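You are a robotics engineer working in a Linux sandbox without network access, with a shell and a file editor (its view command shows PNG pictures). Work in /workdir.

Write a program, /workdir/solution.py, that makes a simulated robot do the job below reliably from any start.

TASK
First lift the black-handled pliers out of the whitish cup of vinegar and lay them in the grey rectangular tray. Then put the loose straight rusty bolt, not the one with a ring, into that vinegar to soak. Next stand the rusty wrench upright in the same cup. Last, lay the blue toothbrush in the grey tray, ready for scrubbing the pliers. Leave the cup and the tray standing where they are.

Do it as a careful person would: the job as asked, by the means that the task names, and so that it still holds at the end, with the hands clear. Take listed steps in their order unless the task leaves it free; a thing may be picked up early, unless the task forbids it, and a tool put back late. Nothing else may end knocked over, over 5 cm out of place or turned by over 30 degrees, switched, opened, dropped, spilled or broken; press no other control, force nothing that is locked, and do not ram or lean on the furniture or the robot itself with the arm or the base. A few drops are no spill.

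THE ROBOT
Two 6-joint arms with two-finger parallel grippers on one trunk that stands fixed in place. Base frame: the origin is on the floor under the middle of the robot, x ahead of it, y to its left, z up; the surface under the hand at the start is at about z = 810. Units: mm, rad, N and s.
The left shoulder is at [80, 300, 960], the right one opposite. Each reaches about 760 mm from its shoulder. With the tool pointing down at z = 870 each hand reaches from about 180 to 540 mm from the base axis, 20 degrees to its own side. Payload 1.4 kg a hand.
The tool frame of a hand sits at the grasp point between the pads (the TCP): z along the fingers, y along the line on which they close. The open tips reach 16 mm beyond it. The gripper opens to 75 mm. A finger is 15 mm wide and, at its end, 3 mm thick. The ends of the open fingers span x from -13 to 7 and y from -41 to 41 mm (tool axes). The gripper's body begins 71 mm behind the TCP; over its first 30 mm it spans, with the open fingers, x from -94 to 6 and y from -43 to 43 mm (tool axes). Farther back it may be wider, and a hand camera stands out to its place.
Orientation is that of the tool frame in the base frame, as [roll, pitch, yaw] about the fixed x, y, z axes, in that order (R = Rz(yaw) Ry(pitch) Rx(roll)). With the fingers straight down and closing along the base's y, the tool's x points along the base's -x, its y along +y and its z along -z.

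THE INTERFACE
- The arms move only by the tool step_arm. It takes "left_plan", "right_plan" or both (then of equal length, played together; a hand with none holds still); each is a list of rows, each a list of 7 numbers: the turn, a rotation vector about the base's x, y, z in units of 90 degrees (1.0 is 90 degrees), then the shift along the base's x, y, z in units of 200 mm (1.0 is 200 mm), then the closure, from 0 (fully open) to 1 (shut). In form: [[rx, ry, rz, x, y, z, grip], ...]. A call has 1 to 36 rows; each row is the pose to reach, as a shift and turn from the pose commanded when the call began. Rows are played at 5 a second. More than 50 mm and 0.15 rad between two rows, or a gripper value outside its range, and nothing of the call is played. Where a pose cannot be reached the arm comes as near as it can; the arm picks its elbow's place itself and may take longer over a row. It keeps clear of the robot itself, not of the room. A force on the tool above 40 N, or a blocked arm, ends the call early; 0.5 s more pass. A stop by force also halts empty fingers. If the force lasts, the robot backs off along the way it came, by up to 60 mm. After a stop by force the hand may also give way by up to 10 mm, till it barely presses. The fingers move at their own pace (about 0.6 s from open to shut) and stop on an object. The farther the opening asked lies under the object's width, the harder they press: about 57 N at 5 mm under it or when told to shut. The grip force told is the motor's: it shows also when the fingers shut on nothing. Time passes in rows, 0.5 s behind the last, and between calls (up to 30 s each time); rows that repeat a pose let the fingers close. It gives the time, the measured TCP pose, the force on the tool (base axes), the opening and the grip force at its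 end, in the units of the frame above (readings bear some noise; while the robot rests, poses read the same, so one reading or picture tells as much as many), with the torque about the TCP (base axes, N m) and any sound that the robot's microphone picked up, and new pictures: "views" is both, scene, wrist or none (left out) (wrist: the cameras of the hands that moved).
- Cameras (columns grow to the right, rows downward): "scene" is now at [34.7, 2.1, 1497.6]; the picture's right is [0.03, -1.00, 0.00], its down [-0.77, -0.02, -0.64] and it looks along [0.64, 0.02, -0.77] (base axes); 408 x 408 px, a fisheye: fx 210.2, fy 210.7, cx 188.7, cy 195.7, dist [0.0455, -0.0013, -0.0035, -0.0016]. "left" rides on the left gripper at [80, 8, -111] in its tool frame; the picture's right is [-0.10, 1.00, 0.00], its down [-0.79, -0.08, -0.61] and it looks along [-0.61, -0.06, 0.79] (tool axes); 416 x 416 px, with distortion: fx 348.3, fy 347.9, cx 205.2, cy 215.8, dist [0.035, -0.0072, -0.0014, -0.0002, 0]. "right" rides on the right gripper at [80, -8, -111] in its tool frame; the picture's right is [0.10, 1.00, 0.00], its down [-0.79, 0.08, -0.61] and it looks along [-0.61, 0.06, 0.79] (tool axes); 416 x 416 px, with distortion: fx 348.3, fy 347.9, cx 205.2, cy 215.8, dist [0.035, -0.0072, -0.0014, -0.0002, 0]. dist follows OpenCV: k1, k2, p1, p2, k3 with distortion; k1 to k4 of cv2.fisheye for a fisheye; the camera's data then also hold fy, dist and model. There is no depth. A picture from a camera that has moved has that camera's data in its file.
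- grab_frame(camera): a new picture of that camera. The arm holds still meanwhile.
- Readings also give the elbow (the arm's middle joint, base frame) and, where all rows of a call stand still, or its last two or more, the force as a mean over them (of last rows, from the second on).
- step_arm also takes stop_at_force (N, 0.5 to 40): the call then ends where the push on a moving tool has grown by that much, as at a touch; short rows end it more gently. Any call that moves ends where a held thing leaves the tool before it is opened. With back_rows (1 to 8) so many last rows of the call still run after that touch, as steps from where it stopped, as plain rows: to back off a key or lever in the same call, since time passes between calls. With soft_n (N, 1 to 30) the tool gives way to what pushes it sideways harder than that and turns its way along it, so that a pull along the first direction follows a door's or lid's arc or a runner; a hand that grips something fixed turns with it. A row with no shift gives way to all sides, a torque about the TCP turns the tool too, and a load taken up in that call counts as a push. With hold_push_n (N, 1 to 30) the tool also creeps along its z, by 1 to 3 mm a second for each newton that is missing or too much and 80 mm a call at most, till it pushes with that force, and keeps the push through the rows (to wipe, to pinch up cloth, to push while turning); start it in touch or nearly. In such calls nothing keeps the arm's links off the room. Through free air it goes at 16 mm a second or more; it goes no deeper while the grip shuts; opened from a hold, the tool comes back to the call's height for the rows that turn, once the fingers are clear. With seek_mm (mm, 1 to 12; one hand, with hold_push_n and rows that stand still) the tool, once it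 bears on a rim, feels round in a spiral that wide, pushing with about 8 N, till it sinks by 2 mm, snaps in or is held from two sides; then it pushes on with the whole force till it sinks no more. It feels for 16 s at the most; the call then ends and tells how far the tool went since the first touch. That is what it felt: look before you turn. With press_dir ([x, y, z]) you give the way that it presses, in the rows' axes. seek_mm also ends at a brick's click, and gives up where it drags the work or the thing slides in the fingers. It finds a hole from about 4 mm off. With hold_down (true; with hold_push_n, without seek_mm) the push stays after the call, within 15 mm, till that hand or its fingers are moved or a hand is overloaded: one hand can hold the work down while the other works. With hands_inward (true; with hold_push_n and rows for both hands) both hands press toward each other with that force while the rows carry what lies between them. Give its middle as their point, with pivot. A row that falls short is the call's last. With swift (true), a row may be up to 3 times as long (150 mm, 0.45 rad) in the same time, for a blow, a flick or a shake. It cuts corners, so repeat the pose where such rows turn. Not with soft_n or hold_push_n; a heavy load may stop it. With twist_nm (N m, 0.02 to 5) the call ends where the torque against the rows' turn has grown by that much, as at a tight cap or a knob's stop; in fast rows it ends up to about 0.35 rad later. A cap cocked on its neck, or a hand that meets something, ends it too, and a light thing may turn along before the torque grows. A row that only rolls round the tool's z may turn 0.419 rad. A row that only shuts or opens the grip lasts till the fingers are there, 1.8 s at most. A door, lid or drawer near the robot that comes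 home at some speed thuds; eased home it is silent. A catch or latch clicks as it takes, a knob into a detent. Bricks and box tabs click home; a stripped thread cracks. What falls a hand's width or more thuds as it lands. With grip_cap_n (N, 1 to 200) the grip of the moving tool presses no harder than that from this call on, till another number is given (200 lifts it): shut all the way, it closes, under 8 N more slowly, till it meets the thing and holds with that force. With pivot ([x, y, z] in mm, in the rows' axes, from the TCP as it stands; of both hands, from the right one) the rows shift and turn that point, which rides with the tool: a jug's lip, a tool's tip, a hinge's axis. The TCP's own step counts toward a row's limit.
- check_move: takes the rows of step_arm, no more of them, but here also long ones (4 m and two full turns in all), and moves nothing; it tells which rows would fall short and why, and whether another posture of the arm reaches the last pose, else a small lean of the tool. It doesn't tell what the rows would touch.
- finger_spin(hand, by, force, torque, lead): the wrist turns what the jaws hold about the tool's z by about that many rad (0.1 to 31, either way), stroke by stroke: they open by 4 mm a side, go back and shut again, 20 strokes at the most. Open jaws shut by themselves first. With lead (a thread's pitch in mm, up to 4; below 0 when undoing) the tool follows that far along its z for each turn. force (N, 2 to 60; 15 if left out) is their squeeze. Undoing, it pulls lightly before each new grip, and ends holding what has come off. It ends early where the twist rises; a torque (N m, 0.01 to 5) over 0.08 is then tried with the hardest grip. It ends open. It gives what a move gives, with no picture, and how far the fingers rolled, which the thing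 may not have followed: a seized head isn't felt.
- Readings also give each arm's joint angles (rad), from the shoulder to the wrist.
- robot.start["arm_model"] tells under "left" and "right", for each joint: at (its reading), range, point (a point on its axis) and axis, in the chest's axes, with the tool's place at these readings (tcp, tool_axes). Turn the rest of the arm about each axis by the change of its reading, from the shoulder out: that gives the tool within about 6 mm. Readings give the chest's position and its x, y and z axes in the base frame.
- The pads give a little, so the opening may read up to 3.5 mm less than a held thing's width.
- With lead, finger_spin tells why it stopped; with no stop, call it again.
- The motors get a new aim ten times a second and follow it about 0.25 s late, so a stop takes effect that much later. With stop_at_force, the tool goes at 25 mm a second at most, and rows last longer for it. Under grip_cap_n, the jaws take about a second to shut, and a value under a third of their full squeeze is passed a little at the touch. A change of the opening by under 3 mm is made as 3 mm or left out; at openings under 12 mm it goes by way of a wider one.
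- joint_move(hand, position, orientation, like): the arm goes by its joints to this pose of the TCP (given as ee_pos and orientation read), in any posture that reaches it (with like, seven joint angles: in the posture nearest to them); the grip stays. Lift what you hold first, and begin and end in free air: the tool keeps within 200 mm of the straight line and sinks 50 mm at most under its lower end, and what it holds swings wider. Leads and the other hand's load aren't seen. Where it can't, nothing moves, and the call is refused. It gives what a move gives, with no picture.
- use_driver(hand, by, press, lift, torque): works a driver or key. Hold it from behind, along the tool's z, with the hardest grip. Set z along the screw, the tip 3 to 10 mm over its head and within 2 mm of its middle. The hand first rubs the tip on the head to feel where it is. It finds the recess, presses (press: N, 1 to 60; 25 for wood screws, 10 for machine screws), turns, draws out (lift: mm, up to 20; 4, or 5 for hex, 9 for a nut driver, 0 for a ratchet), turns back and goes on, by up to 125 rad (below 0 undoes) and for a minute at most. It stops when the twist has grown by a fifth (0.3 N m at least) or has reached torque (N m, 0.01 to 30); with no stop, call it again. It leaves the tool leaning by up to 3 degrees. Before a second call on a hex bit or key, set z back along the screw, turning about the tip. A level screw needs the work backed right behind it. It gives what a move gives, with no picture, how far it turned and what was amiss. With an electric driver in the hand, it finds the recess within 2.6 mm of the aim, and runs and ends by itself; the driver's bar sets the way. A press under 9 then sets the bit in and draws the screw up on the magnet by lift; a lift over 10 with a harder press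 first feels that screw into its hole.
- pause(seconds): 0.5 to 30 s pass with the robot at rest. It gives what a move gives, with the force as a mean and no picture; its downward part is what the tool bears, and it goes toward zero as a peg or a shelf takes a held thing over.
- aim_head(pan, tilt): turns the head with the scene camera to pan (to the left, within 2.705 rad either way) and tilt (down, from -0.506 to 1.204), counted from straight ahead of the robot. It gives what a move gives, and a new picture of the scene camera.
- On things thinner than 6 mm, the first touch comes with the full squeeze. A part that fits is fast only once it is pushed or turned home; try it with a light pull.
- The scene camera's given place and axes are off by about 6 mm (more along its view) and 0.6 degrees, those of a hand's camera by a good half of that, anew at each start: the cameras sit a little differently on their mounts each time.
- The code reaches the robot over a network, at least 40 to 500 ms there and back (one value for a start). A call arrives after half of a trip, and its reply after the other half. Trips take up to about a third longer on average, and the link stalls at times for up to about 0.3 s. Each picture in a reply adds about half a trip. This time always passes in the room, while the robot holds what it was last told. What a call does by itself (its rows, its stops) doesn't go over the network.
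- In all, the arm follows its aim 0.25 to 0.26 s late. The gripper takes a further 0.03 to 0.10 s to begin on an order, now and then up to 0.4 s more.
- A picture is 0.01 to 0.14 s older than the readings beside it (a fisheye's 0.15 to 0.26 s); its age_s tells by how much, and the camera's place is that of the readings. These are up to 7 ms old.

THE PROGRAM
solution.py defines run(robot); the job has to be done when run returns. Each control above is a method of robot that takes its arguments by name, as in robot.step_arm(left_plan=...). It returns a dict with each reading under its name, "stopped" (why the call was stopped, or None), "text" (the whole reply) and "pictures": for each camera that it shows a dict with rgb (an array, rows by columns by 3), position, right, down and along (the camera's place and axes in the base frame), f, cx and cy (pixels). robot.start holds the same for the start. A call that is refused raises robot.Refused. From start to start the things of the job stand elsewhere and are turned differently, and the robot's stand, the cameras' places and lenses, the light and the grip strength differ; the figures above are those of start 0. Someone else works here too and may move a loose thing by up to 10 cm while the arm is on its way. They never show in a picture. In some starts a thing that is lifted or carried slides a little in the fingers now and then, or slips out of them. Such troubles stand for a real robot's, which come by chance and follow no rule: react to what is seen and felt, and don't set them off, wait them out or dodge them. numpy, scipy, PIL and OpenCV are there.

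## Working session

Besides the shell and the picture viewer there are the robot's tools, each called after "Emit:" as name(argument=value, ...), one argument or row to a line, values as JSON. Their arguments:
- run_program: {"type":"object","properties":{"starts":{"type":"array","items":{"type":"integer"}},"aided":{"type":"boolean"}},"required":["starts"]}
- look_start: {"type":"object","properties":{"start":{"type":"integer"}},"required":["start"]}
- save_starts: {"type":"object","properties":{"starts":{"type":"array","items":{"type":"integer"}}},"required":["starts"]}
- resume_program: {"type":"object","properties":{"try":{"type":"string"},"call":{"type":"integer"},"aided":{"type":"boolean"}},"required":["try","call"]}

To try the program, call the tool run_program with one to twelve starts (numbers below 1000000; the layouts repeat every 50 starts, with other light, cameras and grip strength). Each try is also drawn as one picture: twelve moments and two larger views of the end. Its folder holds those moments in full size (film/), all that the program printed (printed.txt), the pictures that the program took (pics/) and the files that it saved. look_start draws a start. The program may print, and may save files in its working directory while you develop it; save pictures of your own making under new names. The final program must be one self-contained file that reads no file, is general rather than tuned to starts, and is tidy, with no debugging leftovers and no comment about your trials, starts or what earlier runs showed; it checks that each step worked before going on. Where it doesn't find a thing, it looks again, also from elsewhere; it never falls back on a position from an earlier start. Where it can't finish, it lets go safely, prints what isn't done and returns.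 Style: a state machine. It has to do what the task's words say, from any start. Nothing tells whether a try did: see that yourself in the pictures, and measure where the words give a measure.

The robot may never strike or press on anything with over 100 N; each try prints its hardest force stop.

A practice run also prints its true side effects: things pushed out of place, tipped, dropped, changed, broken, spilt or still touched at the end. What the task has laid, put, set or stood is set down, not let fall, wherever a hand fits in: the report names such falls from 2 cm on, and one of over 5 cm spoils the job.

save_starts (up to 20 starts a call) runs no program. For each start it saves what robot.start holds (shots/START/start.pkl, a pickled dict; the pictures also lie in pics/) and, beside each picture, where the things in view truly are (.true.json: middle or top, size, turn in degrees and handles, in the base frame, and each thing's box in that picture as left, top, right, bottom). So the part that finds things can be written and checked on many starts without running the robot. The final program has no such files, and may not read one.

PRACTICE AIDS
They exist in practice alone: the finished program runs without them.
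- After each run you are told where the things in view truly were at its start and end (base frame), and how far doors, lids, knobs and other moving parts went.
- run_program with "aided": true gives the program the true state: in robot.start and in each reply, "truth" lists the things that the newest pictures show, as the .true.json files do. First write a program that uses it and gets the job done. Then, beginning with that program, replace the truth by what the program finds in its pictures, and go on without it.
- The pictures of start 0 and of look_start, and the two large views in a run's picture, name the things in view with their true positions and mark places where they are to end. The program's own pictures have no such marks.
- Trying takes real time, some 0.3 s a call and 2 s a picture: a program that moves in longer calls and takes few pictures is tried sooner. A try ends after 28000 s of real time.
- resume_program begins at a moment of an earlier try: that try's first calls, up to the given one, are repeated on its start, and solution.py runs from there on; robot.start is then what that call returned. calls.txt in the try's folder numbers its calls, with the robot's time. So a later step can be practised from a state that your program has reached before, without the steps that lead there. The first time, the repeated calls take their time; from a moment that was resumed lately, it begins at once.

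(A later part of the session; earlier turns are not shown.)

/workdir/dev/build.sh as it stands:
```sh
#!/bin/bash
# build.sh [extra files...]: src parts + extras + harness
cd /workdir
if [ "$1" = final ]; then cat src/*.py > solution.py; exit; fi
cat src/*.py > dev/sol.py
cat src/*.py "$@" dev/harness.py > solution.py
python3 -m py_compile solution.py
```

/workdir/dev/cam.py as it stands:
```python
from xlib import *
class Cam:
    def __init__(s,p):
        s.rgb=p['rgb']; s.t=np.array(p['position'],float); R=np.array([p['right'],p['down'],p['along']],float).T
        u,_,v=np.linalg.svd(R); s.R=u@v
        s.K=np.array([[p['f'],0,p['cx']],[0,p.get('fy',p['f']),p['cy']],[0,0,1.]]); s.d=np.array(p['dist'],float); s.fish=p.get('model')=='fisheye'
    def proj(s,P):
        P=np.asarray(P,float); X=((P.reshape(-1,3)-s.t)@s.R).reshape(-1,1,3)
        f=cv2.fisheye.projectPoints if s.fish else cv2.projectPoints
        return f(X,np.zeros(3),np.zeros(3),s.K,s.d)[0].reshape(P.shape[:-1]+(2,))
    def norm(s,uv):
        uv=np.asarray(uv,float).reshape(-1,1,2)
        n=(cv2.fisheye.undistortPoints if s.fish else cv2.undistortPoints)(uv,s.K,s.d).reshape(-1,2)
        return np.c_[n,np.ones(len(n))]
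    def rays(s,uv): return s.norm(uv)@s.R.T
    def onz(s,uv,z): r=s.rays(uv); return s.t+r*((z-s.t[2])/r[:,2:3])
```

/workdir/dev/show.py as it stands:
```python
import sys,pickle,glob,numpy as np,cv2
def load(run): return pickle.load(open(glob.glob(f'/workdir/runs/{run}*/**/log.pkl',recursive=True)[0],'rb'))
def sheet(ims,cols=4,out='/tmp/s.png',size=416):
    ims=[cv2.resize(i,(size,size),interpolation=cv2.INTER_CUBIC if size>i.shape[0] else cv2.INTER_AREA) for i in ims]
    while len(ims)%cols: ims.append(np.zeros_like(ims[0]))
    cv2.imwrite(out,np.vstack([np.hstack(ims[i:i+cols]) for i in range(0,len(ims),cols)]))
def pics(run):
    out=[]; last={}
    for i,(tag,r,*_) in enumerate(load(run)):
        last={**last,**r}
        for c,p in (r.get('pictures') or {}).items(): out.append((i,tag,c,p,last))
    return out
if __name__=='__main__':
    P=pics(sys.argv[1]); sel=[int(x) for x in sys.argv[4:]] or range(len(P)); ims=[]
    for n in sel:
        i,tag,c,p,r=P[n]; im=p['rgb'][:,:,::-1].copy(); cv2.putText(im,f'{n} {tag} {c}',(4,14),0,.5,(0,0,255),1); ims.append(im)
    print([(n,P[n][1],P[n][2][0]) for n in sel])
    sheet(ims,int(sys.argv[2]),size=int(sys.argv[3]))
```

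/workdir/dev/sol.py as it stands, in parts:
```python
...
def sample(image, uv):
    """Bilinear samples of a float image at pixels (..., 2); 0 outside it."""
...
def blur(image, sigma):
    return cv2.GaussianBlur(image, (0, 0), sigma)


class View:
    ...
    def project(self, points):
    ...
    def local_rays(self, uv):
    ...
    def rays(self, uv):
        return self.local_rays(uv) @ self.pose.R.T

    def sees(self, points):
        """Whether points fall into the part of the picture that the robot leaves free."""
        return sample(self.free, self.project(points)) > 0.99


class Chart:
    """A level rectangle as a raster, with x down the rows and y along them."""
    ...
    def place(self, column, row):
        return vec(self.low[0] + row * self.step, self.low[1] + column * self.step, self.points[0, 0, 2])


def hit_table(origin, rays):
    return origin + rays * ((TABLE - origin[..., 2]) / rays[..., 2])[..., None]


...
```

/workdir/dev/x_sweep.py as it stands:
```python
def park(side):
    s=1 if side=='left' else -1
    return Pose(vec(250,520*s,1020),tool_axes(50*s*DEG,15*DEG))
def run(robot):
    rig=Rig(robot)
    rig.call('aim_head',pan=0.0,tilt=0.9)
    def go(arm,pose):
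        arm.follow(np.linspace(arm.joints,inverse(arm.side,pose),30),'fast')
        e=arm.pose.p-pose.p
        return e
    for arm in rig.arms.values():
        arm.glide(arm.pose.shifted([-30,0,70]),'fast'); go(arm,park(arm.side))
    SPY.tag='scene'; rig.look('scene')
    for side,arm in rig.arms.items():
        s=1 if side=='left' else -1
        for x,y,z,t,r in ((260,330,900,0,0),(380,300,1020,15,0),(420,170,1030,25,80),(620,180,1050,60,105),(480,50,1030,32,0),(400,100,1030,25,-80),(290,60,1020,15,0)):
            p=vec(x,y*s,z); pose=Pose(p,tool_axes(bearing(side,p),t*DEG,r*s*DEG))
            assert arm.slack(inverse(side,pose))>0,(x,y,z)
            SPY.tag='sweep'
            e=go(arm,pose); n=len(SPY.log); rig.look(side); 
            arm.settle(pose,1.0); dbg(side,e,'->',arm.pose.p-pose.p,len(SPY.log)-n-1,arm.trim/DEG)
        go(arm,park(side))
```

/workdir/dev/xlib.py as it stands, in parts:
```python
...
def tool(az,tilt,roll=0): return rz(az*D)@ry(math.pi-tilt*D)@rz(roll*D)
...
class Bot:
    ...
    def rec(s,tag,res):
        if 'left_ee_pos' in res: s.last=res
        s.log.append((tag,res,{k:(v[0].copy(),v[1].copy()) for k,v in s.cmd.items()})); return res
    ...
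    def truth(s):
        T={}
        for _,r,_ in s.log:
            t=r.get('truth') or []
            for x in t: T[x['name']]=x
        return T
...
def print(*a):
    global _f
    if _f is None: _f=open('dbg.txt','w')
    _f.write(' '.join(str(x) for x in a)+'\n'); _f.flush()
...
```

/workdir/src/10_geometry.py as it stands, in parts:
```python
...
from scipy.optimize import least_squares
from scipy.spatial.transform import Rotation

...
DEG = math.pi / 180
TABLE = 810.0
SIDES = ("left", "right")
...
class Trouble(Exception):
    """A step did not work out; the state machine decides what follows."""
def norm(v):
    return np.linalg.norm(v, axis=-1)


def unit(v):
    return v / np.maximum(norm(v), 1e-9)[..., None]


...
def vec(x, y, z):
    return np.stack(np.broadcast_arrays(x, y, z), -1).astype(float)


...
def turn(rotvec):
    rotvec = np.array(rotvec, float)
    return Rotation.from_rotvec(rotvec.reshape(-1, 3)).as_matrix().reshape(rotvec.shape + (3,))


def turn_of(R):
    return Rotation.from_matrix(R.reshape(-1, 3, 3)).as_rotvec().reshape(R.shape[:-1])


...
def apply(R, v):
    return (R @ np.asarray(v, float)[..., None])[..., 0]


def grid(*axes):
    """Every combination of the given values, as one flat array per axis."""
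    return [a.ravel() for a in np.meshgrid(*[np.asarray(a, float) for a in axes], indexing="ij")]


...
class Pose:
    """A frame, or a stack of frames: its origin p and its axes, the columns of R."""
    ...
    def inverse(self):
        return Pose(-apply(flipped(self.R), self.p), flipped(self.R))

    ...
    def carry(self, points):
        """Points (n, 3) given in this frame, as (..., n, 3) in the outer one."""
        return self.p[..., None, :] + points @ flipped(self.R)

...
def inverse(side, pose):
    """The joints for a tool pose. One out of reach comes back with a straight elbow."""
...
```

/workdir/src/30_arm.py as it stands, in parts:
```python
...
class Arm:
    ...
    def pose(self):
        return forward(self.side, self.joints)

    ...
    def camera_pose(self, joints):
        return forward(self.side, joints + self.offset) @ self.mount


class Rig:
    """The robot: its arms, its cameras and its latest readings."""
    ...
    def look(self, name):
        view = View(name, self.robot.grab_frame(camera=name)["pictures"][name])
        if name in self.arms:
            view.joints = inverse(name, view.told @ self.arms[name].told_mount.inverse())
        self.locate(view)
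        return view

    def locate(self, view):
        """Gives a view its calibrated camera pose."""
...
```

Emit:
run_program(
  starts=[1,2],
  aided=true,
)

```text
start 1: the program ran to its end; ended at 90 s after 60 calls; force stops 0; side effects: none; picture: runs/010_start1/film.png
truly, at the start (base frame, mm): long-nose pliers middle [623.0, 54.0, 889.0], turned -155.0 degrees; soaking tray middle [541.0, -190.0, 832.0], turned 10.0 degrees; coach bolt middle [495.0, -2.0, 822.0], turned -173.0 degrees; fish print cup middle [612.0, 60.0, 877.0], turned -90.0 degrees; old wrench middle [533.0, 209.0, 814.0], turned -4.0 degrees; blue toothbrush middle [529.0, -366.0, 818.0], turned -153.0 degrees; pliers handle middle [614.0, 78.0, 893.0], turned to -0.0 degrees (shut 0.0, open 42.0); green toothbrush middle [590.0, -600.0, 818.0], turned -70.0 degrees; rinse cup middle [842.0, -250.0, 877.0], turned -60.0 degrees; plain cup middle [832.0, 400.0, 877.0], turned -90.0 degrees
truly, at the end (base frame, mm): long-nose pliers middle [623.0, 54.0, 889.0], turned -155.0 degrees; soaking tray middle [541.0, -190.0, 832.0], turned 10.0 degrees; coach bolt middle [495.0, -2.0, 822.0], turned -173.0 degrees; fish print cup middle [612.0, 60.0, 877.0], turned -90.0 degrees; old wrench middle [533.0, 209.0, 814.0], turned -4.0 degrees; soak cup top [612.0, 60.0, 814.0], turned -90.0 degrees; blue toothbrush middle [529.0, -366.0, 818.0], turned -153.0 degrees; green toothbrush middle [590.0, -600.0, 818.0], turned -70.0 degrees
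truly, parts that move: pliers handle turns from 0 (shut) to 42 (open) degrees: -0 at the start, -0 to -0 on the way, -0 at the end

start 2: the program ran to its end; ended at 104 s after 71 calls; force stops 0; side effects: none; picture: runs/010_start2/film.png
truly, at the start (base frame, mm): long-nose pliers middle [591.0, 148.0, 889.0], turned -155.0 degrees; soaking tray middle [602.0, -84.0, 832.0], turned 71.0 degrees; coach bolt middle [412.0, 4.0, 822.0], turned -55.0 degrees; fish print cup middle [580.0, 154.0, 877.0], turned -90.0 degrees; old wrench middle [429.0, 315.0, 814.0], turned -167.0 degrees; blue toothbrush middle [491.0, -304.0, 818.0], turned 0.0 degrees; pliers handle middle [582.0, 172.0, 893.0], turned to -0.0 degrees (shut 0.0, open 42.0); green toothbrush middle [590.0, -550.0, 818.0], turned -70.0 degrees; rinse cup middle [810.0, -156.0, 877.0], turned -60.0 degrees; plain cup middle [800.0, 494.0, 877.0], turned -90.0 degrees
truly, at the end (base frame, mm): long-nose pliers middle [591.0, 148.0, 889.0], turned -155.0 degrees; soaking tray middle [602.0, -84.0, 832.0], turned 71.0 degrees; coach bolt middle [412.0, 4.0, 822.0], turned -55.0 degrees; fish print cup middle [580.0, 154.0, 877.0], turned -90.0 degrees; old wrench middle [429.0, 315.0, 814.0], turned -167.0 degrees; blue toothbrush middle [491.0, -304.0, 818.0], turned 0.0 degrees; green toothbrush middle [590.0, -550.0, 818.0], turned -70.0 degrees; eye bolt middle [620.0, 444.0, 814.0], turned -60.0 degrees; hinge middle [633.0, 570.0, 813.0], turned -15.0 degrees
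truly, parts that move: pliers handle turns from 0 (shut) to 42 (open) degrees: -0 at the start, -0 to -0 on the way, -0 at the end
```

```bash
cd /workdir; cat runs/010_start1/dbg.txt runs/010_start2/dbg.txt; python3 dev/show.py 010_start1 4 400 4 5 6 7 8 9 10 11 12 13 14 15 16 17 18
```

```text
left [ 0.1 -1.   0.7] -> [ 0.3  0.5 -0.4] 3 [ 0.2  0.3 -0.2  0.  -0.3  0. ]
left [-0.7  2.5 -2.7] -> [0.8 0.  0.3] 4 [-0.3  0.3 -0.3 -0.1 -0.3 -0.4]
left [-0.1 -0.  -0.3] -> [-0.1 -0.  -0.3] 0 [-0.3  0.3 -0.3 -0.1 -0.3 -0.4]
left [-0.7 -0.5 -1.2] -> [ 0.3  0.  -0.2] 3 [-0.  -0.  -0.4  0.1  0.2 -0.1]
left [ 0.3 -1.4  2.4] -> [-0.8 -0.3 -0.1] 2 [-0.   0.4 -0.7  0.7  0.  -0.1]
left [ 1.1 -1.4  0.1] -> [-0.5  0.  -0.1] 1 [ 0.1 -0.1 -0.   0.3  0.  -0.1]
left [ 0.6  1.7 -0.8] -> [-0.4 -0.4  0.7] 1 [-0.1 -0.2 -0.   0.1  0.  -0.1]
right [ 0.9 -0.4  0.8] -> [ 0.2  0.3 -0.3] 1 [0.3 0.1 0.1 0.  0.3 0.4]
right [-0.2 -0.1 -1.3] -> [ 0.2  0.4 -0.6] 3 [ 0.2 -0.   0.1 -0.3  0.3  0.4]
right [-0.4  1.1 -0.5] -> [ 0.1  0.5 -0.5] 1 [-0.  -0.1 -0.  -0.2 -0.  -0. ]
right [-0.4  0.7 -2. ] -> [ 0.7  0.4 -0.1] 2 [ 0.1 -0.3  0.1 -0.3 -0.  -0. ]
right [-0.6  1.4  2.5] -> [ 0.3 -0.5  0.5] 1 [-0.  -0.3  0.4 -0.4  0.1 -0. ]
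right [0.9 0.4 0.8] -> [ 0.4  0.  -0.6] 1 [-0.  -0.1  0.2  0.   0.1  0.3]
right [ 0.2 -1.9 -2.2] -> [ 0.   0.3 -0.9] 1 [ 0.1 -0.1 -0.1  0.1 -0.1  0.3]
left [-0.8  1.1  0.8] -> [-0.9 -0.4 -0.1] 4 [ 0.1  0.3 -0.2  0.1  0.   0. ]
left [ 0.1 -0.5 -2.3] -> [ 0.2  0.1 -1.2] 4 [ 0.1  0.2 -0.3 -0.1 -0.   0. ]
left [ 0.4  0.1 -0. ] -> [ 0.4  0.1 -0. ] 0 [ 0.1  0.2 -0.3 -0.1 -0.   0. ]
left [-1.5  1.6 -6.7] -> [-0.2 -0.5 -0.3] 2 [-0.1  0.1 -0.2  0.  -0.1  0. ]
left [ 0.2  0.7 -0.7] -> [-0.1 -0.1  0.3] 1 [-0.2  0.1 -0.3  0.   0.   0. ]
left [ 0.1 -1.6  0.7] -> [-0.  -0.9  1.1] 4 [ 0.   0.  -0.3  0.4  0.   0. ]
left [0.7 1.8 0.2] -> [-0.1 -0.5  0.3] 3 [-0.1  0.2 -0.4  0.2  0.2  0. ]
right [ 1.  -0.4  1.2] -> [ 1.3 -0.7  2.6] 4 [ 0.1 -0.2 -0.3  0.2  0.1  0. ]
right [-0.5  1.   1.2] -> [ 0.5 -0.4  0.2] 1 [-0.1 -0.1 -0.3  0.1  0.1  0. ]
right [ 0.2 -1.5  2.4] -> [-0.  -0.   0.9] 2 [ 0.  -0.2 -0.3  0.1 -0.1  0. ]
right [-1.6  0.5 -0.8] -> [-0.3  0.5  0.1] 1 [-0.1 -0.  -0.2 -0.5 -0.1  0. ]
right [3.5 0.3 0.9] -> [0.3 0.6 5.2] 4 [ 0.1 -0.2 -0.9  0.2  0.4  0. ]
right [1.7 0.6 6. ] -> [1.4 0.4 2.2] 4 [ 0.1 -0.1 -0.5 -0.1  0.2  0. ]
right [1.4 1.1 0.7] -> [-0.2 -0.3 -0.3] 1 [ 0.  -0.1 -0.3  0.2  0.1  0. ]
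[(4, 'scene', 's'), (5, 'sweep', 'l'), (6, 'sweep', 'l'), (7, 'sweep', 'l'), (8, 'sweep', 'l'), (9, 'sweep', 'l'), (10, 'sweep', 'l'), (11, 'sweep', 'l'), (12, 'sweep', 'r'), (13, 'sweep', 'r'), (14, 'sweep', 'r'), (15, 'sweep', 'r'), (16, 'sweep', 'r'), (17, 'sweep', 'r'), (18, 'sweep', 'r')]
```

View /tmp/s.png

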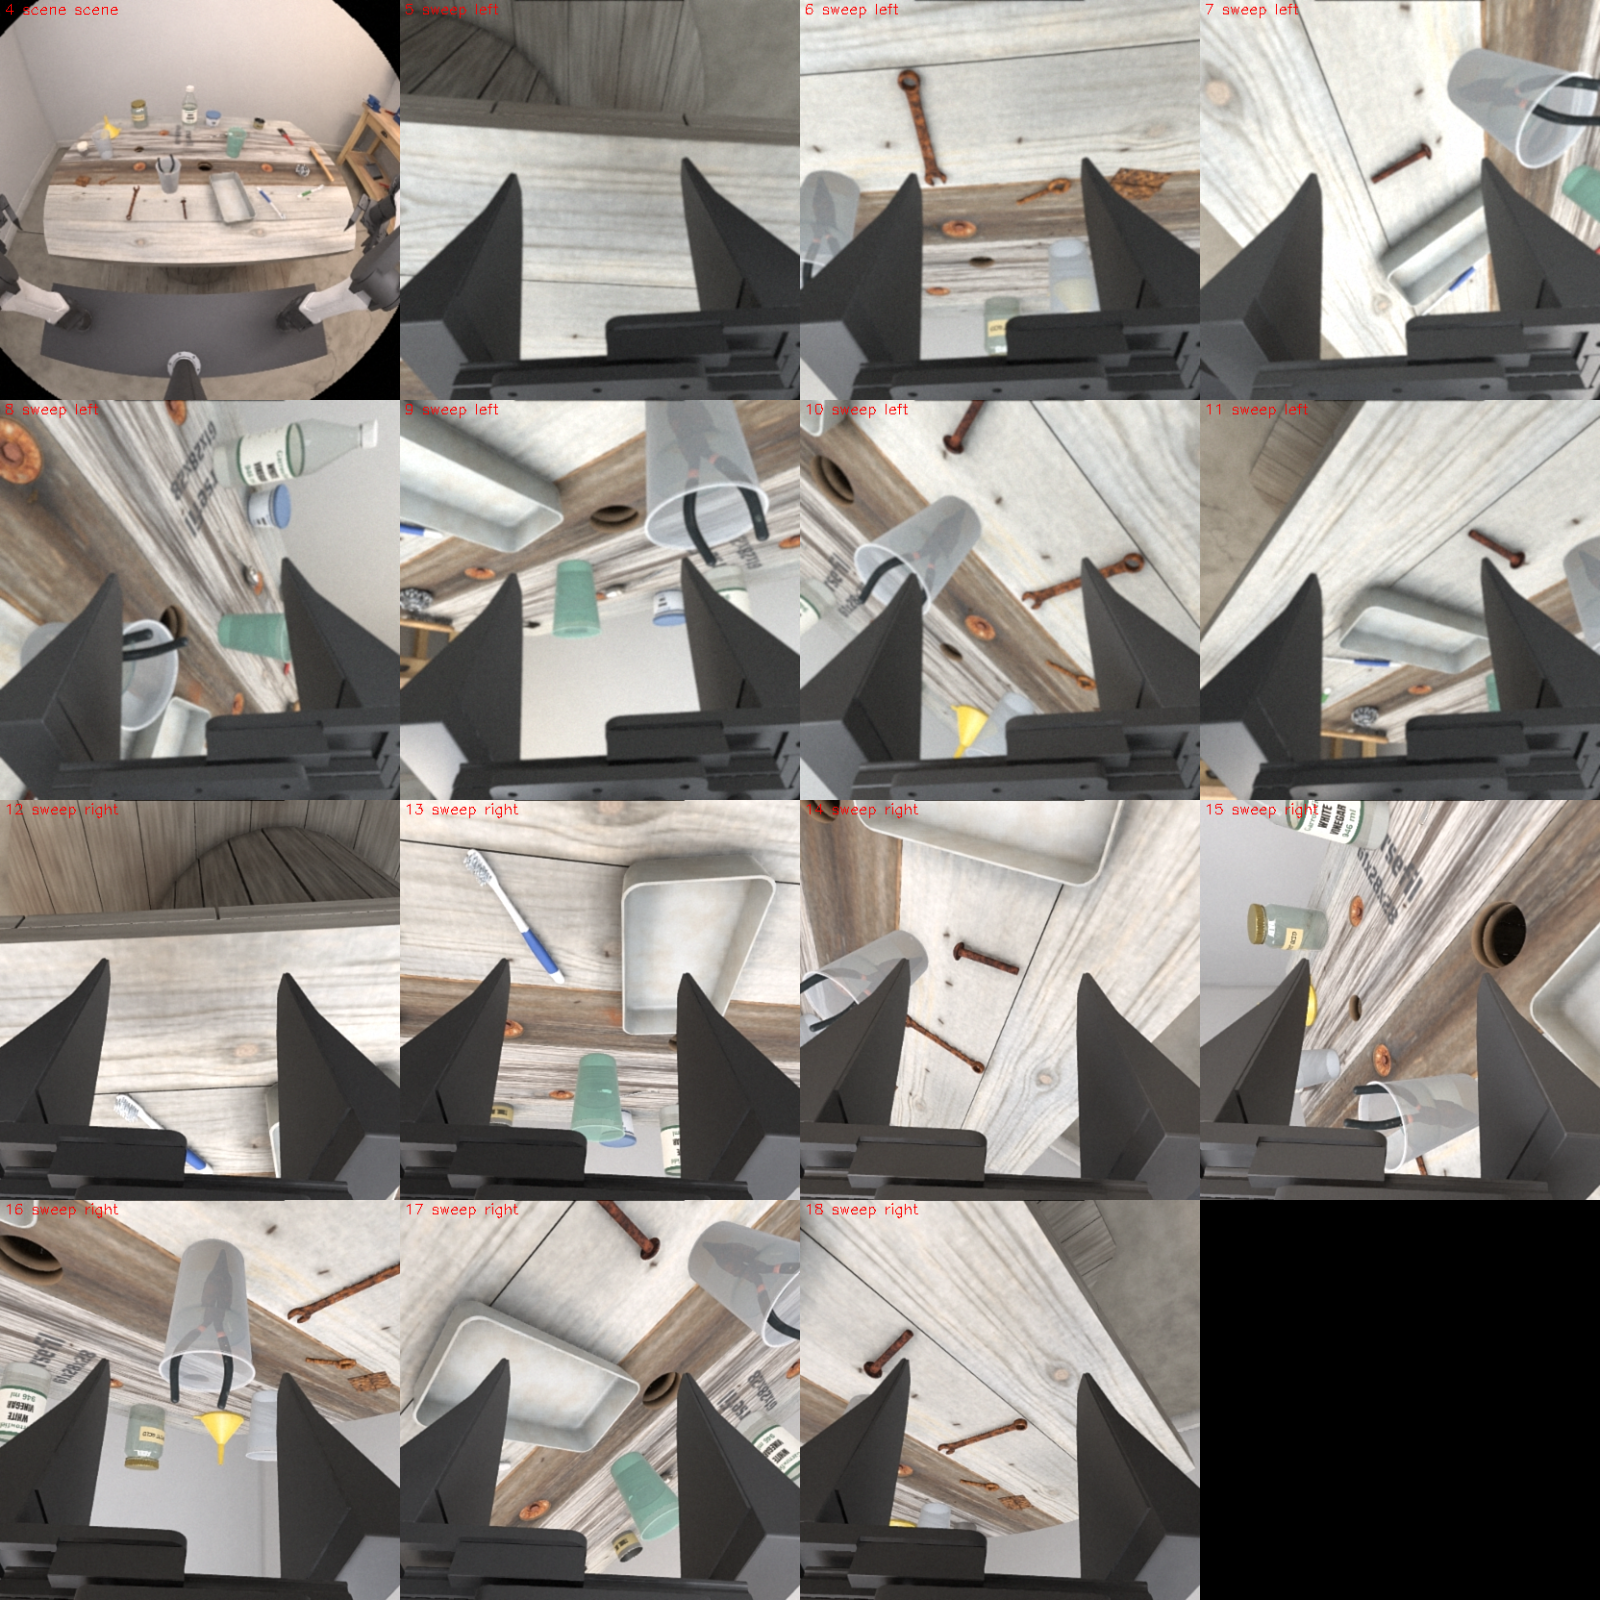

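```bash
cd /workdir; cat dev/ba3.py | head -90; cat > /tmp/a.py <<'E'
import sys; sys.path.insert(0,'/workdir/dev')
from show import *
ims=[]
for run in ('010_start1','010_start2'):
  P=pics(run)
  for c in ('left','right'):
    S=np.array([p['rgb'] for i,t,cc,p,r in P if t=='sweep' and cc==c]).astype(np.float32)
    m=np.sort(S.mean(-1),0)[-2]
    for x0 in (80,270):
        ims.append(cv2.resize(np.clip(m[130:210,x0:x0+70],0,255).astype(np.uint8),None,fx=3,fy=3,interpolation=cv2.INTER_CUBIC))
cv2.imwrite('/tmp/s.png',np.vstack([np.hstack(ims[:4]),np.hstack(ims[4:])]))
E
python3 /tmp/a.py
```

```text
from cam import *
from scipy.optimize import least_squares
V=pickle.load(open('/tmp/ba2.pkl','rb'))
def grav(side,q):
    # unit-ish gravity torques of point masses about each joint
    p,R,(S,E,W,P)=fk(side,q,True); Z=rz(q[0]); ay=Z@[0,1,0]; ax=Z@ry(q[1]+q[2]+q[3])@[1,0,0]
    H=P+R@[5,0,65]; g=np.array([0,0,-9.81e-3])
    ms=[((S+E)/2,1.2),((E+W)/2,1.0),((W+P)/2,.7),(H,.9)]
    t=lambda o,a,k:sum(np.cross(c-o,m*g)@a for c,m in ms[k:])
    return np.array([0,t(S,ay,0),t(E,ay,1),t(W,ay,2),t(P,ax,3),0])
G=sorted({(v['run'],v['c']) for v in V})
for v in V:
    k=v['c']; v['p']=np.array(v['r'][k+'_ee_pos']); v['g']=grav(k,v['q']); v['gi']=G.index((v['run'],k))
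    v['ct']=(v['C'].t-v['p'])@v['R']; v['cR']=v['R'].T@v['C'].R
    v['q']=ik(k,v['p'],v['R'])
    dR=rv(v['w']*D); v['Rt']=dR@v['C'].R; v['tt']=v['p']+v['dp']-dR@(v['p']-v['C'].t)
V=[v for v in V if v['cnt']>200 and v['q'] is not None]
def res(x,useg):
    out=[]; ga=x[:4]; kk=x[4:8]; X=x[8:].reshape(-1,12)
    for v in V:
        a=X[v['gi']]; q=v['q']+a[:6]*D+useg*v['g']*np.r_[0,kk,0]*D
        p,R=fk(v['c'],q); t=p+R@(v['ct']+a[6:9]); Rc=R@rv(a[9:]*D)@v['cR']
        Z=rz(ga[2]*D); o=np.array([500,0,810]); tt=Z@(v['tt']-o)*(1+ga[3]/100)+o+[ga[0],ga[1],0]
        out.append(np.r_[(t-tt)/1,lg(Rc@(Z@v['Rt']).T)/D/.2])
    pri=np.r_[(X/[1,1,1,2,3,5,2,2,2,.3,.3,.3]).ravel()*.5]
    return np.r_[np.concatenate(out),pri,kk*.01]
for useg in (0,1):
    s=least_squares(res,np.zeros(8+12*len(G)),args=(useg,)); r=s.fun[:6*len(V)].reshape(-1,6)*[1,1,1,.2,.2,.2]
    print('rms',r.std(0),'max',abs(r).max(0),'gauge',s.x[:4],'k',s.x[4:8])
    for g,a in zip(G,s.x[8:].reshape(-1,12)): print(g,a)
print(np.array([v['g'] for v in V]).mean(0),np.array([v['g'] for v in V]).std(0))
print(np.array([v['ct'] for v in V]).std(0))
for v,e in list(zip(V,r))[:36]: print(v['c'][0],v['tag'].ljust(7),e,v['g'])
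```

View /tmp/s.png

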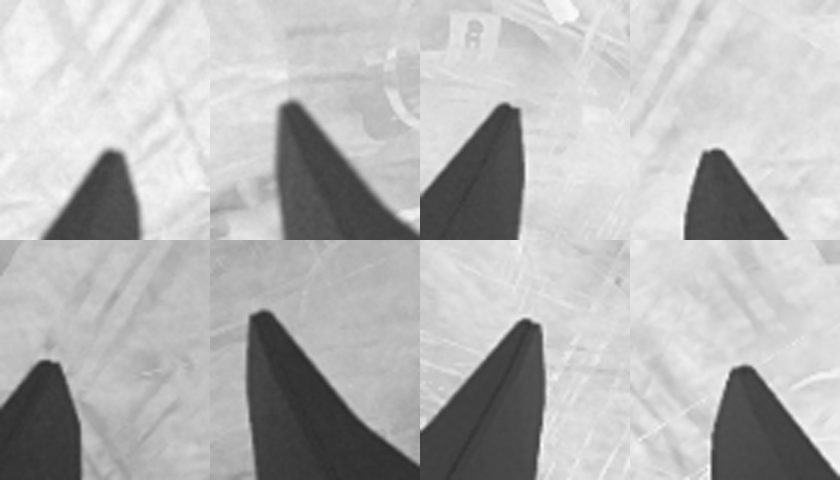

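```bash
cd /workdir; cat > src/25_hand.py <<'E'
# ---------------------------------------------------------------- the hand

FULL_OPENING = 75.0
# A finger, from its end to its root: z, the x of its back edge, its thickness.
FINGER = np.array([(16, -4.5, 2.4), (0, -13, 4.6), (-11, -21, 7), (-18, -28, 10),
                   (-38, -46, 18), (-58, -73, 24)])
FINGER_FRONT = 6.5
FINGER_APEX = vec(5.5, 38.8, 16.0)     # of an open finger, as its camera sees it


def finger_corners(opening, sign):
    """The corners of a finger's cross-sections, (sections, 4, 3), in the tool frame."""
    z, back, thickness = FINGER.T[:, :, None]
    x = np.hstack([back, back, 0 * z + FINGER_FRONT, 0 * z + FINGER_FRONT])
    return vec(x, sign * (opening / 2 + thickness * [0, 0.6, 1, 0]), z)


def box_points(low, high, step):
    """Points on the faces of a box."""
    points = vec(*grid(*[np.linspace(a, b, math.ceil((b - a) / step) + 1) for a, b in zip(low, high)]))
    return points[(np.isclose(points, low) | np.isclose(points, high)).any(-1)]


def mask_hand(view, tool, opening, margin=4):
    """Marks what the gripper at this tool pose hides from its own camera."""
    solids = [box_points((-94, -60, -100), (6, 60, -62), 200)]
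    for sign in (1, -1):
        corners = finger_corners(opening, sign)
        solids += [corners[i:i + 2].reshape(-1, 3) for i in range(len(corners) - 1)]
    hidden = np.zeros(view.free.shape, np.uint8)
    for solid in solids:
        outline = cv2.convexHull(view.project(tool.carry(solid)).astype(np.int32))
        cv2.fillConvexPoly(hidden, outline, 1)
        cv2.polylines(hidden, [outline], True, 1, 2 * margin)
    view.free = 1 - hidden.astype(np.float32)


E
sed -i '/^FULL_OPENING = 75.0$/d' src/30_arm.py
cat > src/40_calibration.py <<'E'
# ------------------------------------------------------------- calibration
# Each joint reads a few degrees off and each camera sits a little off its mount. Both are
# fitted so that the grain of the table top lands in the same place from every view.

EXPECTED_ERROR = np.r_[np.array([0.6, 0.8, 0.8, 3, 3, 4]) * DEG, 3, 3, 3, np.full(3, 0.35 * DEG)]
EXPECTED_HEAD_ERROR = np.r_[6, 6, 10, np.full(3, 0.6 * DEG)]


def nudge(six):
    return Pose(six[:3], turn(six[3:]))


def finger_tips(views, tool):
    """Where a hand's camera sees its two open fingertips, which stay dark in every picture."""
    grey = np.sort([view.rgb.mean(-1) for view in views], 0)[-2]
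    tips = []
    for expected in views[0].project(tool.carry(FINGER_APEX * [[1, 1, 1], [1, -1, 1]])):
        corner = expected.astype(int) - 36
        patch = cv2.resize(grey[corner[1]:, corner[0]:][:80, :72], None, fx=4, fy=4)
        dark = patch < np.percentile(patch, [4, 75]).mean()
        _, labels, stats, _ = cv2.connectedComponentsWithStats(dark.astype(np.uint8))
        rows, columns = np.nonzero(labels == 1 + stats[1:, cv2.CC_STAT_AREA].argmax())
        apex = columns[rows < rows.min() + 12].mean(), rows.min()
        tips.append(corner + (np.array(apex) - 1.5) / 4)
    return np.array(tips)


def grain_features(view, step):
    """Distinctive spots of the table top: their places, their rays and what they look like."""
    chart = Chart((240, -720), (1000, 720), step)
    reach = norm(chart.points - view.pose.p)
    height = view.pose.p[2] - TABLE
    usable = view.sees(chart.points) & (reach < 2.3 * height) & (reach < 2.2 * step * view.focal[0])
    if usable.sum() < 2000:
        return None
    grey = sample(view.rgb.mean(-1), view.project(chart.points))
    weight = usable.astype(np.float32)
    shade = blur(grey * weight, 25) / np.maximum(blur(weight, 25), 1e-3)
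    flat = np.where(usable, np.clip(128 + 260 * (grey / np.maximum(shade, 1) - 1), 0, 255), 128)
    inner = cv2.erode(usable.astype(np.uint8), np.ones((9, 9), np.uint8))
    spots, looks = cv2.SIFT_create(2500, contrastThreshold=0.012).detectAndCompute(flat.astype(np.uint8), inner)
    if len(spots) < 20:
        return None
    places = chart.place(*np.array([spot.pt for spot in spots]).T - 0.25)
    return places, unit((places - view.pose.p) @ view.pose.R), looks


def shared_rays(first, second, within):
    """The rays of the spots that two views have in common."""
    (places_a, rays_a, looks_a), (places_b, rays_b, looks_b) = first, second
    gap = (looks_a ** 2).sum(1)[:, None] + (looks_b ** 2).sum(1) - 2 * looks_a @ looks_b.T
    gap[cdist(places_a, places_b) > within] = 1e9
    best, runner_up = np.partition(gap, 1, axis=1)[:, :2].T
    a = np.flatnonzero((best < 0.55 * runner_up) & (best < 300 ** 2))
    b = gap.argmin(1)[a]
    if len(a) < 12:
        return None
    _, agree = cv2.findHomography(places_a[a, :2], places_b[b, :2], cv2.RANSAC, 1.5)
    keep = np.flatnonzero(agree) if agree is not None else []
    if len(keep) < 10:
        return None
    keep = keep[::len(keep) // 60 + 1]
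    return rays_a[a[keep]], rays_b[b[keep]]


def calibrate_arms(rig, views):
    """Fits both arms to their sweep pictures. Returns the typical mismatch left, in mm."""
    features = [grain_features(view, 1.0) for view in views]
    pairs = [(i, j, shared_rays(features[i], features[j], 70))
             for i, j in itertools.combinations(range(len(views)), 2) if features[i] and features[j]]
    pairs = [(i, j, rays) for i, j, rays in pairs if rays]
    for side in SIDES:
        if sum(side in (views[i].name, views[j].name) for i, j, _ in pairs) < 6:
            raise Trouble(f"the {side} camera sees too little of the table")
    index = np.hstack([np.repeat([[i], [j]], len(rays[0]), 1) for i, j, rays in pairs])
    local = np.hstack([rays for _, _, rays in pairs])
    tip_rays = {}
    for side, arm in rig.arms.items():
        own = [view for view in views if view.name == side]
        tip_rays[side] = own[0].local_rays(finger_tips(own, own[0].pose @ arm.mount.inverse()))

    def adopt(x):
        for arm, errors in zip(rig.arms.values(), x.reshape(2, 12) * EXPECTED_ERROR):
            arm.offset, arm.mount = errors[:6], arm.told_mount @ nudge(errors[6:])

    def mismatch():
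        cameras = [rig.arms[view.name].camera_pose(view.joints) for view in views]
        cameras = Pose(np.array([c.p for c in cameras]), np.array([c.R for c in cameras]))[index]
        spots = hit_table(cameras.p, apply(cameras.R, local))
        return (spots[0] - spots[1])[:, :2]

    def residuals(x):
        adopt(x)
        gaps = mismatch()
        parts = [x, 0.5 * (gaps / (1 + (gaps ** 2).sum(1, keepdims=True)) ** 0.25).ravel()]
        for side, arm in rig.arms.items():
            seen = unit(arm.mount.inverse().carry(FINGER_APEX * [[1, 1, 1], [1, -1, 1]]))
            parts.append((seen - tip_rays[side]).ravel() / 0.0012)
        return np.concatenate(parts)

    adopt(least_squares(residuals, np.zeros(24), diff_step=None, max_nfev=40).x)
    for view in views:
        rig.locate(view)
    return np.median(norm(mismatch()))


E
sed -i 's/^from scipy.spatial.transform import Rotation/from scipy.spatial.distance import cdist\nfrom scipy.spatial.transform import Rotation/' src/10_geometry.py
python3 - <<'E'
import re
p='/workdir/src/30_arm.py'; s=open(p).read()
s=s.replace('''        if name in self.arms:
            view.joints = inverse(name, view.told @ self.arms[name].told_mount.inverse())
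        self.locate(view)
        return view
''','''        arm = self.arms.get(name)
        if arm:
            view.joints = inverse(name, view.told @ arm.told_mount.inverse())
        self.locate(view)
        if arm:
            mask_hand(view, view.pose @ arm.mount.inverse(), arm.opening)
        return view
''')
open(p,'w').write(s)
E
cat > dev/off.py <<'E'
# offline helpers: rebuild rig + views from a log
import sys,os,time,pickle,glob; sys.path.insert(0,'/workdir/dev')
import sol; from sol import *
from show import load,sheet
np.set_printoptions(precision=1,suppress=True,linewidth=170)
class Fake:
    Refused=RuntimeError
    def __init__(s,start): s.start=start
    def grab_frame(s,camera): return s.next
def replay(run,upto=None):
    L=load(run); fk=Fake(L[0][1]); rig=Rig(fk); views=[]; truth={}
    for n,(tag,r,k) in enumerate(L[:upto]):
        for x in r.get('truth') or []: truth[x['name']]=x
        if 'left_ee_pos' in r: rig.reply=r
        elif r.get('pictures'):
            fk.next=r; v=rig.look(k['camera']); v.tag=tag; v.truth=dict(truth); v.n=n; v.opening={s:rig.arms[s].opening for s in SIDES}; views.append(v)
    return rig,views,truth
def u8(v): return np.clip(v.rgb[:,:,::-1],0,255).astype(np.uint8).copy()
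E
dev/build.sh dev/x_sweep.py; cat > /tmp/a.py <<'E'
import sys; sys.path.insert(0,'/workdir/dev')
from off import *
for run in ('010_start1','010_start2'):
    rig,V,T=replay(run); W=[v for v in V if v.tag=='sweep']
    t=time.time(); m=calibrate_arms(rig,W); print(run,'mis %.2f'%m,'t %.1f'%(time.time()-t))
    for a in rig.arms.values():
        d=a.told_mount.inverse()@a.mount; print(a.offset/DEG,d.p,turn_of(d.R)/DEG)
ims=[]
for v in (W[2],W[9]):
    im=u8(v); im[v.free<1,2]+=60; ims.append(im)
sheet(ims,2)
print(T['coach bolt'])
import pickle
print({tuple(pickle.load(open(f'/workdir/shots/{i}/start.pkl','rb'))['chest position']) for i in range(35)})
E
python3 /tmp/a.py
```

```text
010_start1 mis 2.52 t 7.7
[-1.1  0.  -0.2 -1.8 -0.7 -1.1] [ 0.3  0.5 -7.6] [-0.4 -0.3 -0.2]
[-0.6 -0.1  0.2 -0.9 -1.3 -1.8] [ 1.9 -0.8 -0.9] [-0.2 -0.4  0.3]
010_start2 mis 1.72 t 8.4
[-0.   0.3  0.1  3.  -1.1  1.1] [5.1 3.2 1.7] [-0.5  0.2  0.1]
[0.9 0.3 0.1 1.9 1.3 0.6] [-0.8  4.9  0.8] [ 0.3 -0.6  0.2]
{'name': 'coach bolt', 'centre': [412.0, 4.0, 822.0], 'size': [85.0, 24.0, 24.0], 'yaw': -55.0, 'tilt': 0, 'foot_top_z': [810.0, 834.0]}
{(0.3, 0.2, 960.0), (0.0, -0.0, 960.2), (0.1, -0.1, 959.9), (0.1, 0.0, 960.0), (-0.0, 0.0, 959.9), (0.1, 0.0, 960.1), (-0.1, -0.0, 960.1), (0.0, 0.1, 960.1), (0.2, -0.0, 960.1), (-0.0, 0.1, 960.2), (-0.0, 0.0, 959.7), (-0.2, 0.0, 959.9), (-0.1, -0.0, 959.9), (-0.1, 0.1, 960.0), (0.0, -0.2, 959.9), (-0.1, 0.1, 960.1), (0.0, 0.2, 960.0), (-0.2, -0.1, 960.0), (0.0, -0.1, 960.1), (-0.1, -0.2, 959.9), (-0.1, -0.1, 960.0), (-0.1, -0.1, 960.1), (0.1, -0.1, 960.1), (-0.0, 0.0, 960.1), (-0.2, 0.0, 960.3)}
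```

```bash
cd /workdir; cat > /tmp/a.py <<'E'
import sys; sys.path.insert(0,'/workdir/dev')
from off import *
for run in ('010_start1','010_start2'):
    rig,V,T=replay(run); views=[v for v in V if v.tag=='sweep']
    m=calibrate_arms(rig,views)
    features = [grain_features(view, 1.0) for view in views]
    pairs = [(i, j, shared_rays(features[i], features[j], 30)) for i, j in itertools.combinations(range(len(views)), 2) if features[i] and features[j]]
    pairs = [(i, j, rays) for i, j, rays in pairs if rays]
    index = np.hstack([np.repeat([[i], [j]], len(rays[0]), 1) for i, j, rays in pairs]); local = np.hstack([rays for _, _, rays in pairs])
    P=Pose(np.array([v.pose.p for v in views]),np.array([v.pose.R for v in views]))
    def mis(x):
        x=x.reshape(-1,6); C=Pose(P.p+x[:,:3],turn(x[:,3:]*DEG)@P.R)[index]; s=hit_table(C.p,apply(C.R,local)); return (s[0]-s[1])[:,:2]
    def res(x):
        g=mis(x); return np.r_[(x.reshape(-1,6)/[2,2,2,.4,.4,.4]).ravel(),(g/(1+(g**2).sum(1,keepdims=True))**.25).ravel()]
    x=least_squares(res,np.zeros(6*len(views)),max_nfev=30).x
    print(run,m,np.median(norm(mis(x))),len(pairs),[len(f[0]) if f else 0 for f in features])
    for i,v in enumerate(views): print(v.name[0],x.reshape(-1,6)[i],(index==i).sum(),v.joints/DEG)
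E
python3 /tmp/a.py
```

```text
010_start1 2.5174592183611177 0.5999678380643492 49 [755, 1546, 1198, 1410, 908, 1530, 1271, 797, 2101, 2095, 2155, 1648, 2124, 1744]
l [-0.  -0.4 -0.3 -0.5 -0.4  0.4] 55 [  8.4  -2.7 125.6  57.    0.3  -0. ]
l [-0.3  2.4  0.4 -0.5 -0.3  0.1] 238 [ 0.4  7.1 87.7 70.6  0.   0.3]
l [-0.4 -0.2  0.2 -0.  -0.4  0.1] 257 [-27.8   4.5  93.1  57.6  -3.6  72.4]
l [-1.  -0.  -1.2  0.1 -0.6 -0.3] 212 [-18.   20.6  94.2   5.4  -5.3 101.8]
l [ 1.8  0.8  0.1  0.3 -0.2  0. ] 94 [-30.9  31.   56.2  60.3   0.1  -0.2]
l [-0.   1.4  0.5 -0.3 -0.2 -0.4] 352 [-23.1   7.7  89.3  58.5   3.2 -73.2]
l [ 0.3 -1.7 -1.7 -0.  -0.2  0.2] 200 [-45.9   9.8  84.2  71.4   0.1   0. ]
r [ 1.4 -1.1  0.7  0.2 -0.4 -0.3] 33 [ -8.9  -2.7 125.6  56.9  -0.4  -0.5]
r [ 1.  -2.4 -0.9  0.4 -0.5 -0.2] 196 [ 0.   7.3 87.2 71.1  0.2  0.2]
r [-2.1  1.1 -0.6 -0.2 -0.5 -0.2] 492 [ 27.8   4.5  93.   57.6   3.6 -72.5]
r [-2.3  2.2 -0.8 -0.2 -0.4  0.1] 214 [  17.8   20.9   93.7    5.8    5.2 -102.1]
r [ 1.5 -1.2 -0.4 -0.3 -0.2 -0. ] 383 [30.8 31.  56.1 60.6 -0.2 -0.3]
r [ 0.  -2.5 -0.9  0.2 -0.4  0.3] 383 [23.1  6.9 90.2 57.6 -3.1 72.9]
r [ 0.2  1.6 -1.8 -0.3 -0.3 -0.2] 343 [46.1  9.6 84.8 71.1  0.2  0. ]
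010_start2 1.7241139428743097 0.49187111091567787 60 [674, 2284, 2121, 2402, 1672, 2193, 2066, 642, 2304, 1941, 2317, 1643, 2307, 1854]
l [ 1.9  0.5 -0.6  0.  -0.2  0.2] 36 [  9.   -2.8 125.7  57.    0.1   0. ]
l [-0.9  1.7  0.4 -0.3 -0.3  0. ] 332 [-0.   7.4 87.4 70.8  0.1 -0.3]
l [-0.6 -0.8  0.3  0.2 -0.1  0. ] 476 [-27.5   4.3  93.2  57.5  -3.2  72.7]
l [-0.4 -2.6  0.7  0.3 -0.  -0.2] 370 [-17.7  20.8  94.6   5.6  -4.9 102.2]
l [ 0.2  1.   0.   0.2 -0.  -0. ] 389 [-30.7  31.1  56.5  60.4  -0.1  -0.1]
l [-2.   0.3 -1.  -0.  -0.4 -0.4] 379 [-23.3   7.2  89.8  58.2   3.2 -73.1]
l [-0.4 -0.7 -0.6  0.1 -0.1  0.1] 370 [-45.9   9.9  84.   71.6  -0.    0.1]
r [ 1.  -0.2 -0.1  0.2 -0.2 -0.3] 32 [ -8.6  -2.9 125.7  56.8  -0.2   0.2]
r [ 0.  -1.5 -0.5  0.4 -0.2 -0.1] 302 [ 0.3  6.7 87.3 70.9  0.1  0. ]
r [-0.9  0.4 -1.5  0.1 -0.1 -0.1] 504 [ 27.3   4.2  92.7  57.9   3.2 -73.1]
r [ 0.9  2.8 -0.9 -0.1  0.   0.2] 356 [  17.9   20.6   93.6    6.5    5.  -102.2]
r [ 1.5 -0.6 -0.9 -0.1  0.  -0. ] 442 [30.6 31.9 55.  60.8 -0.3 -0.1]
r [-0.8 -0.6 -1.1  0.1 -0.2  0.3] 510 [23.   6.7 89.4 58.1 -2.9 73.2]
r [ 0.5  0.3 -1.4  0.1 -0.  -0.1] 412 [46.3  9.7 84.1 70.8  0.2 -0.1]
```

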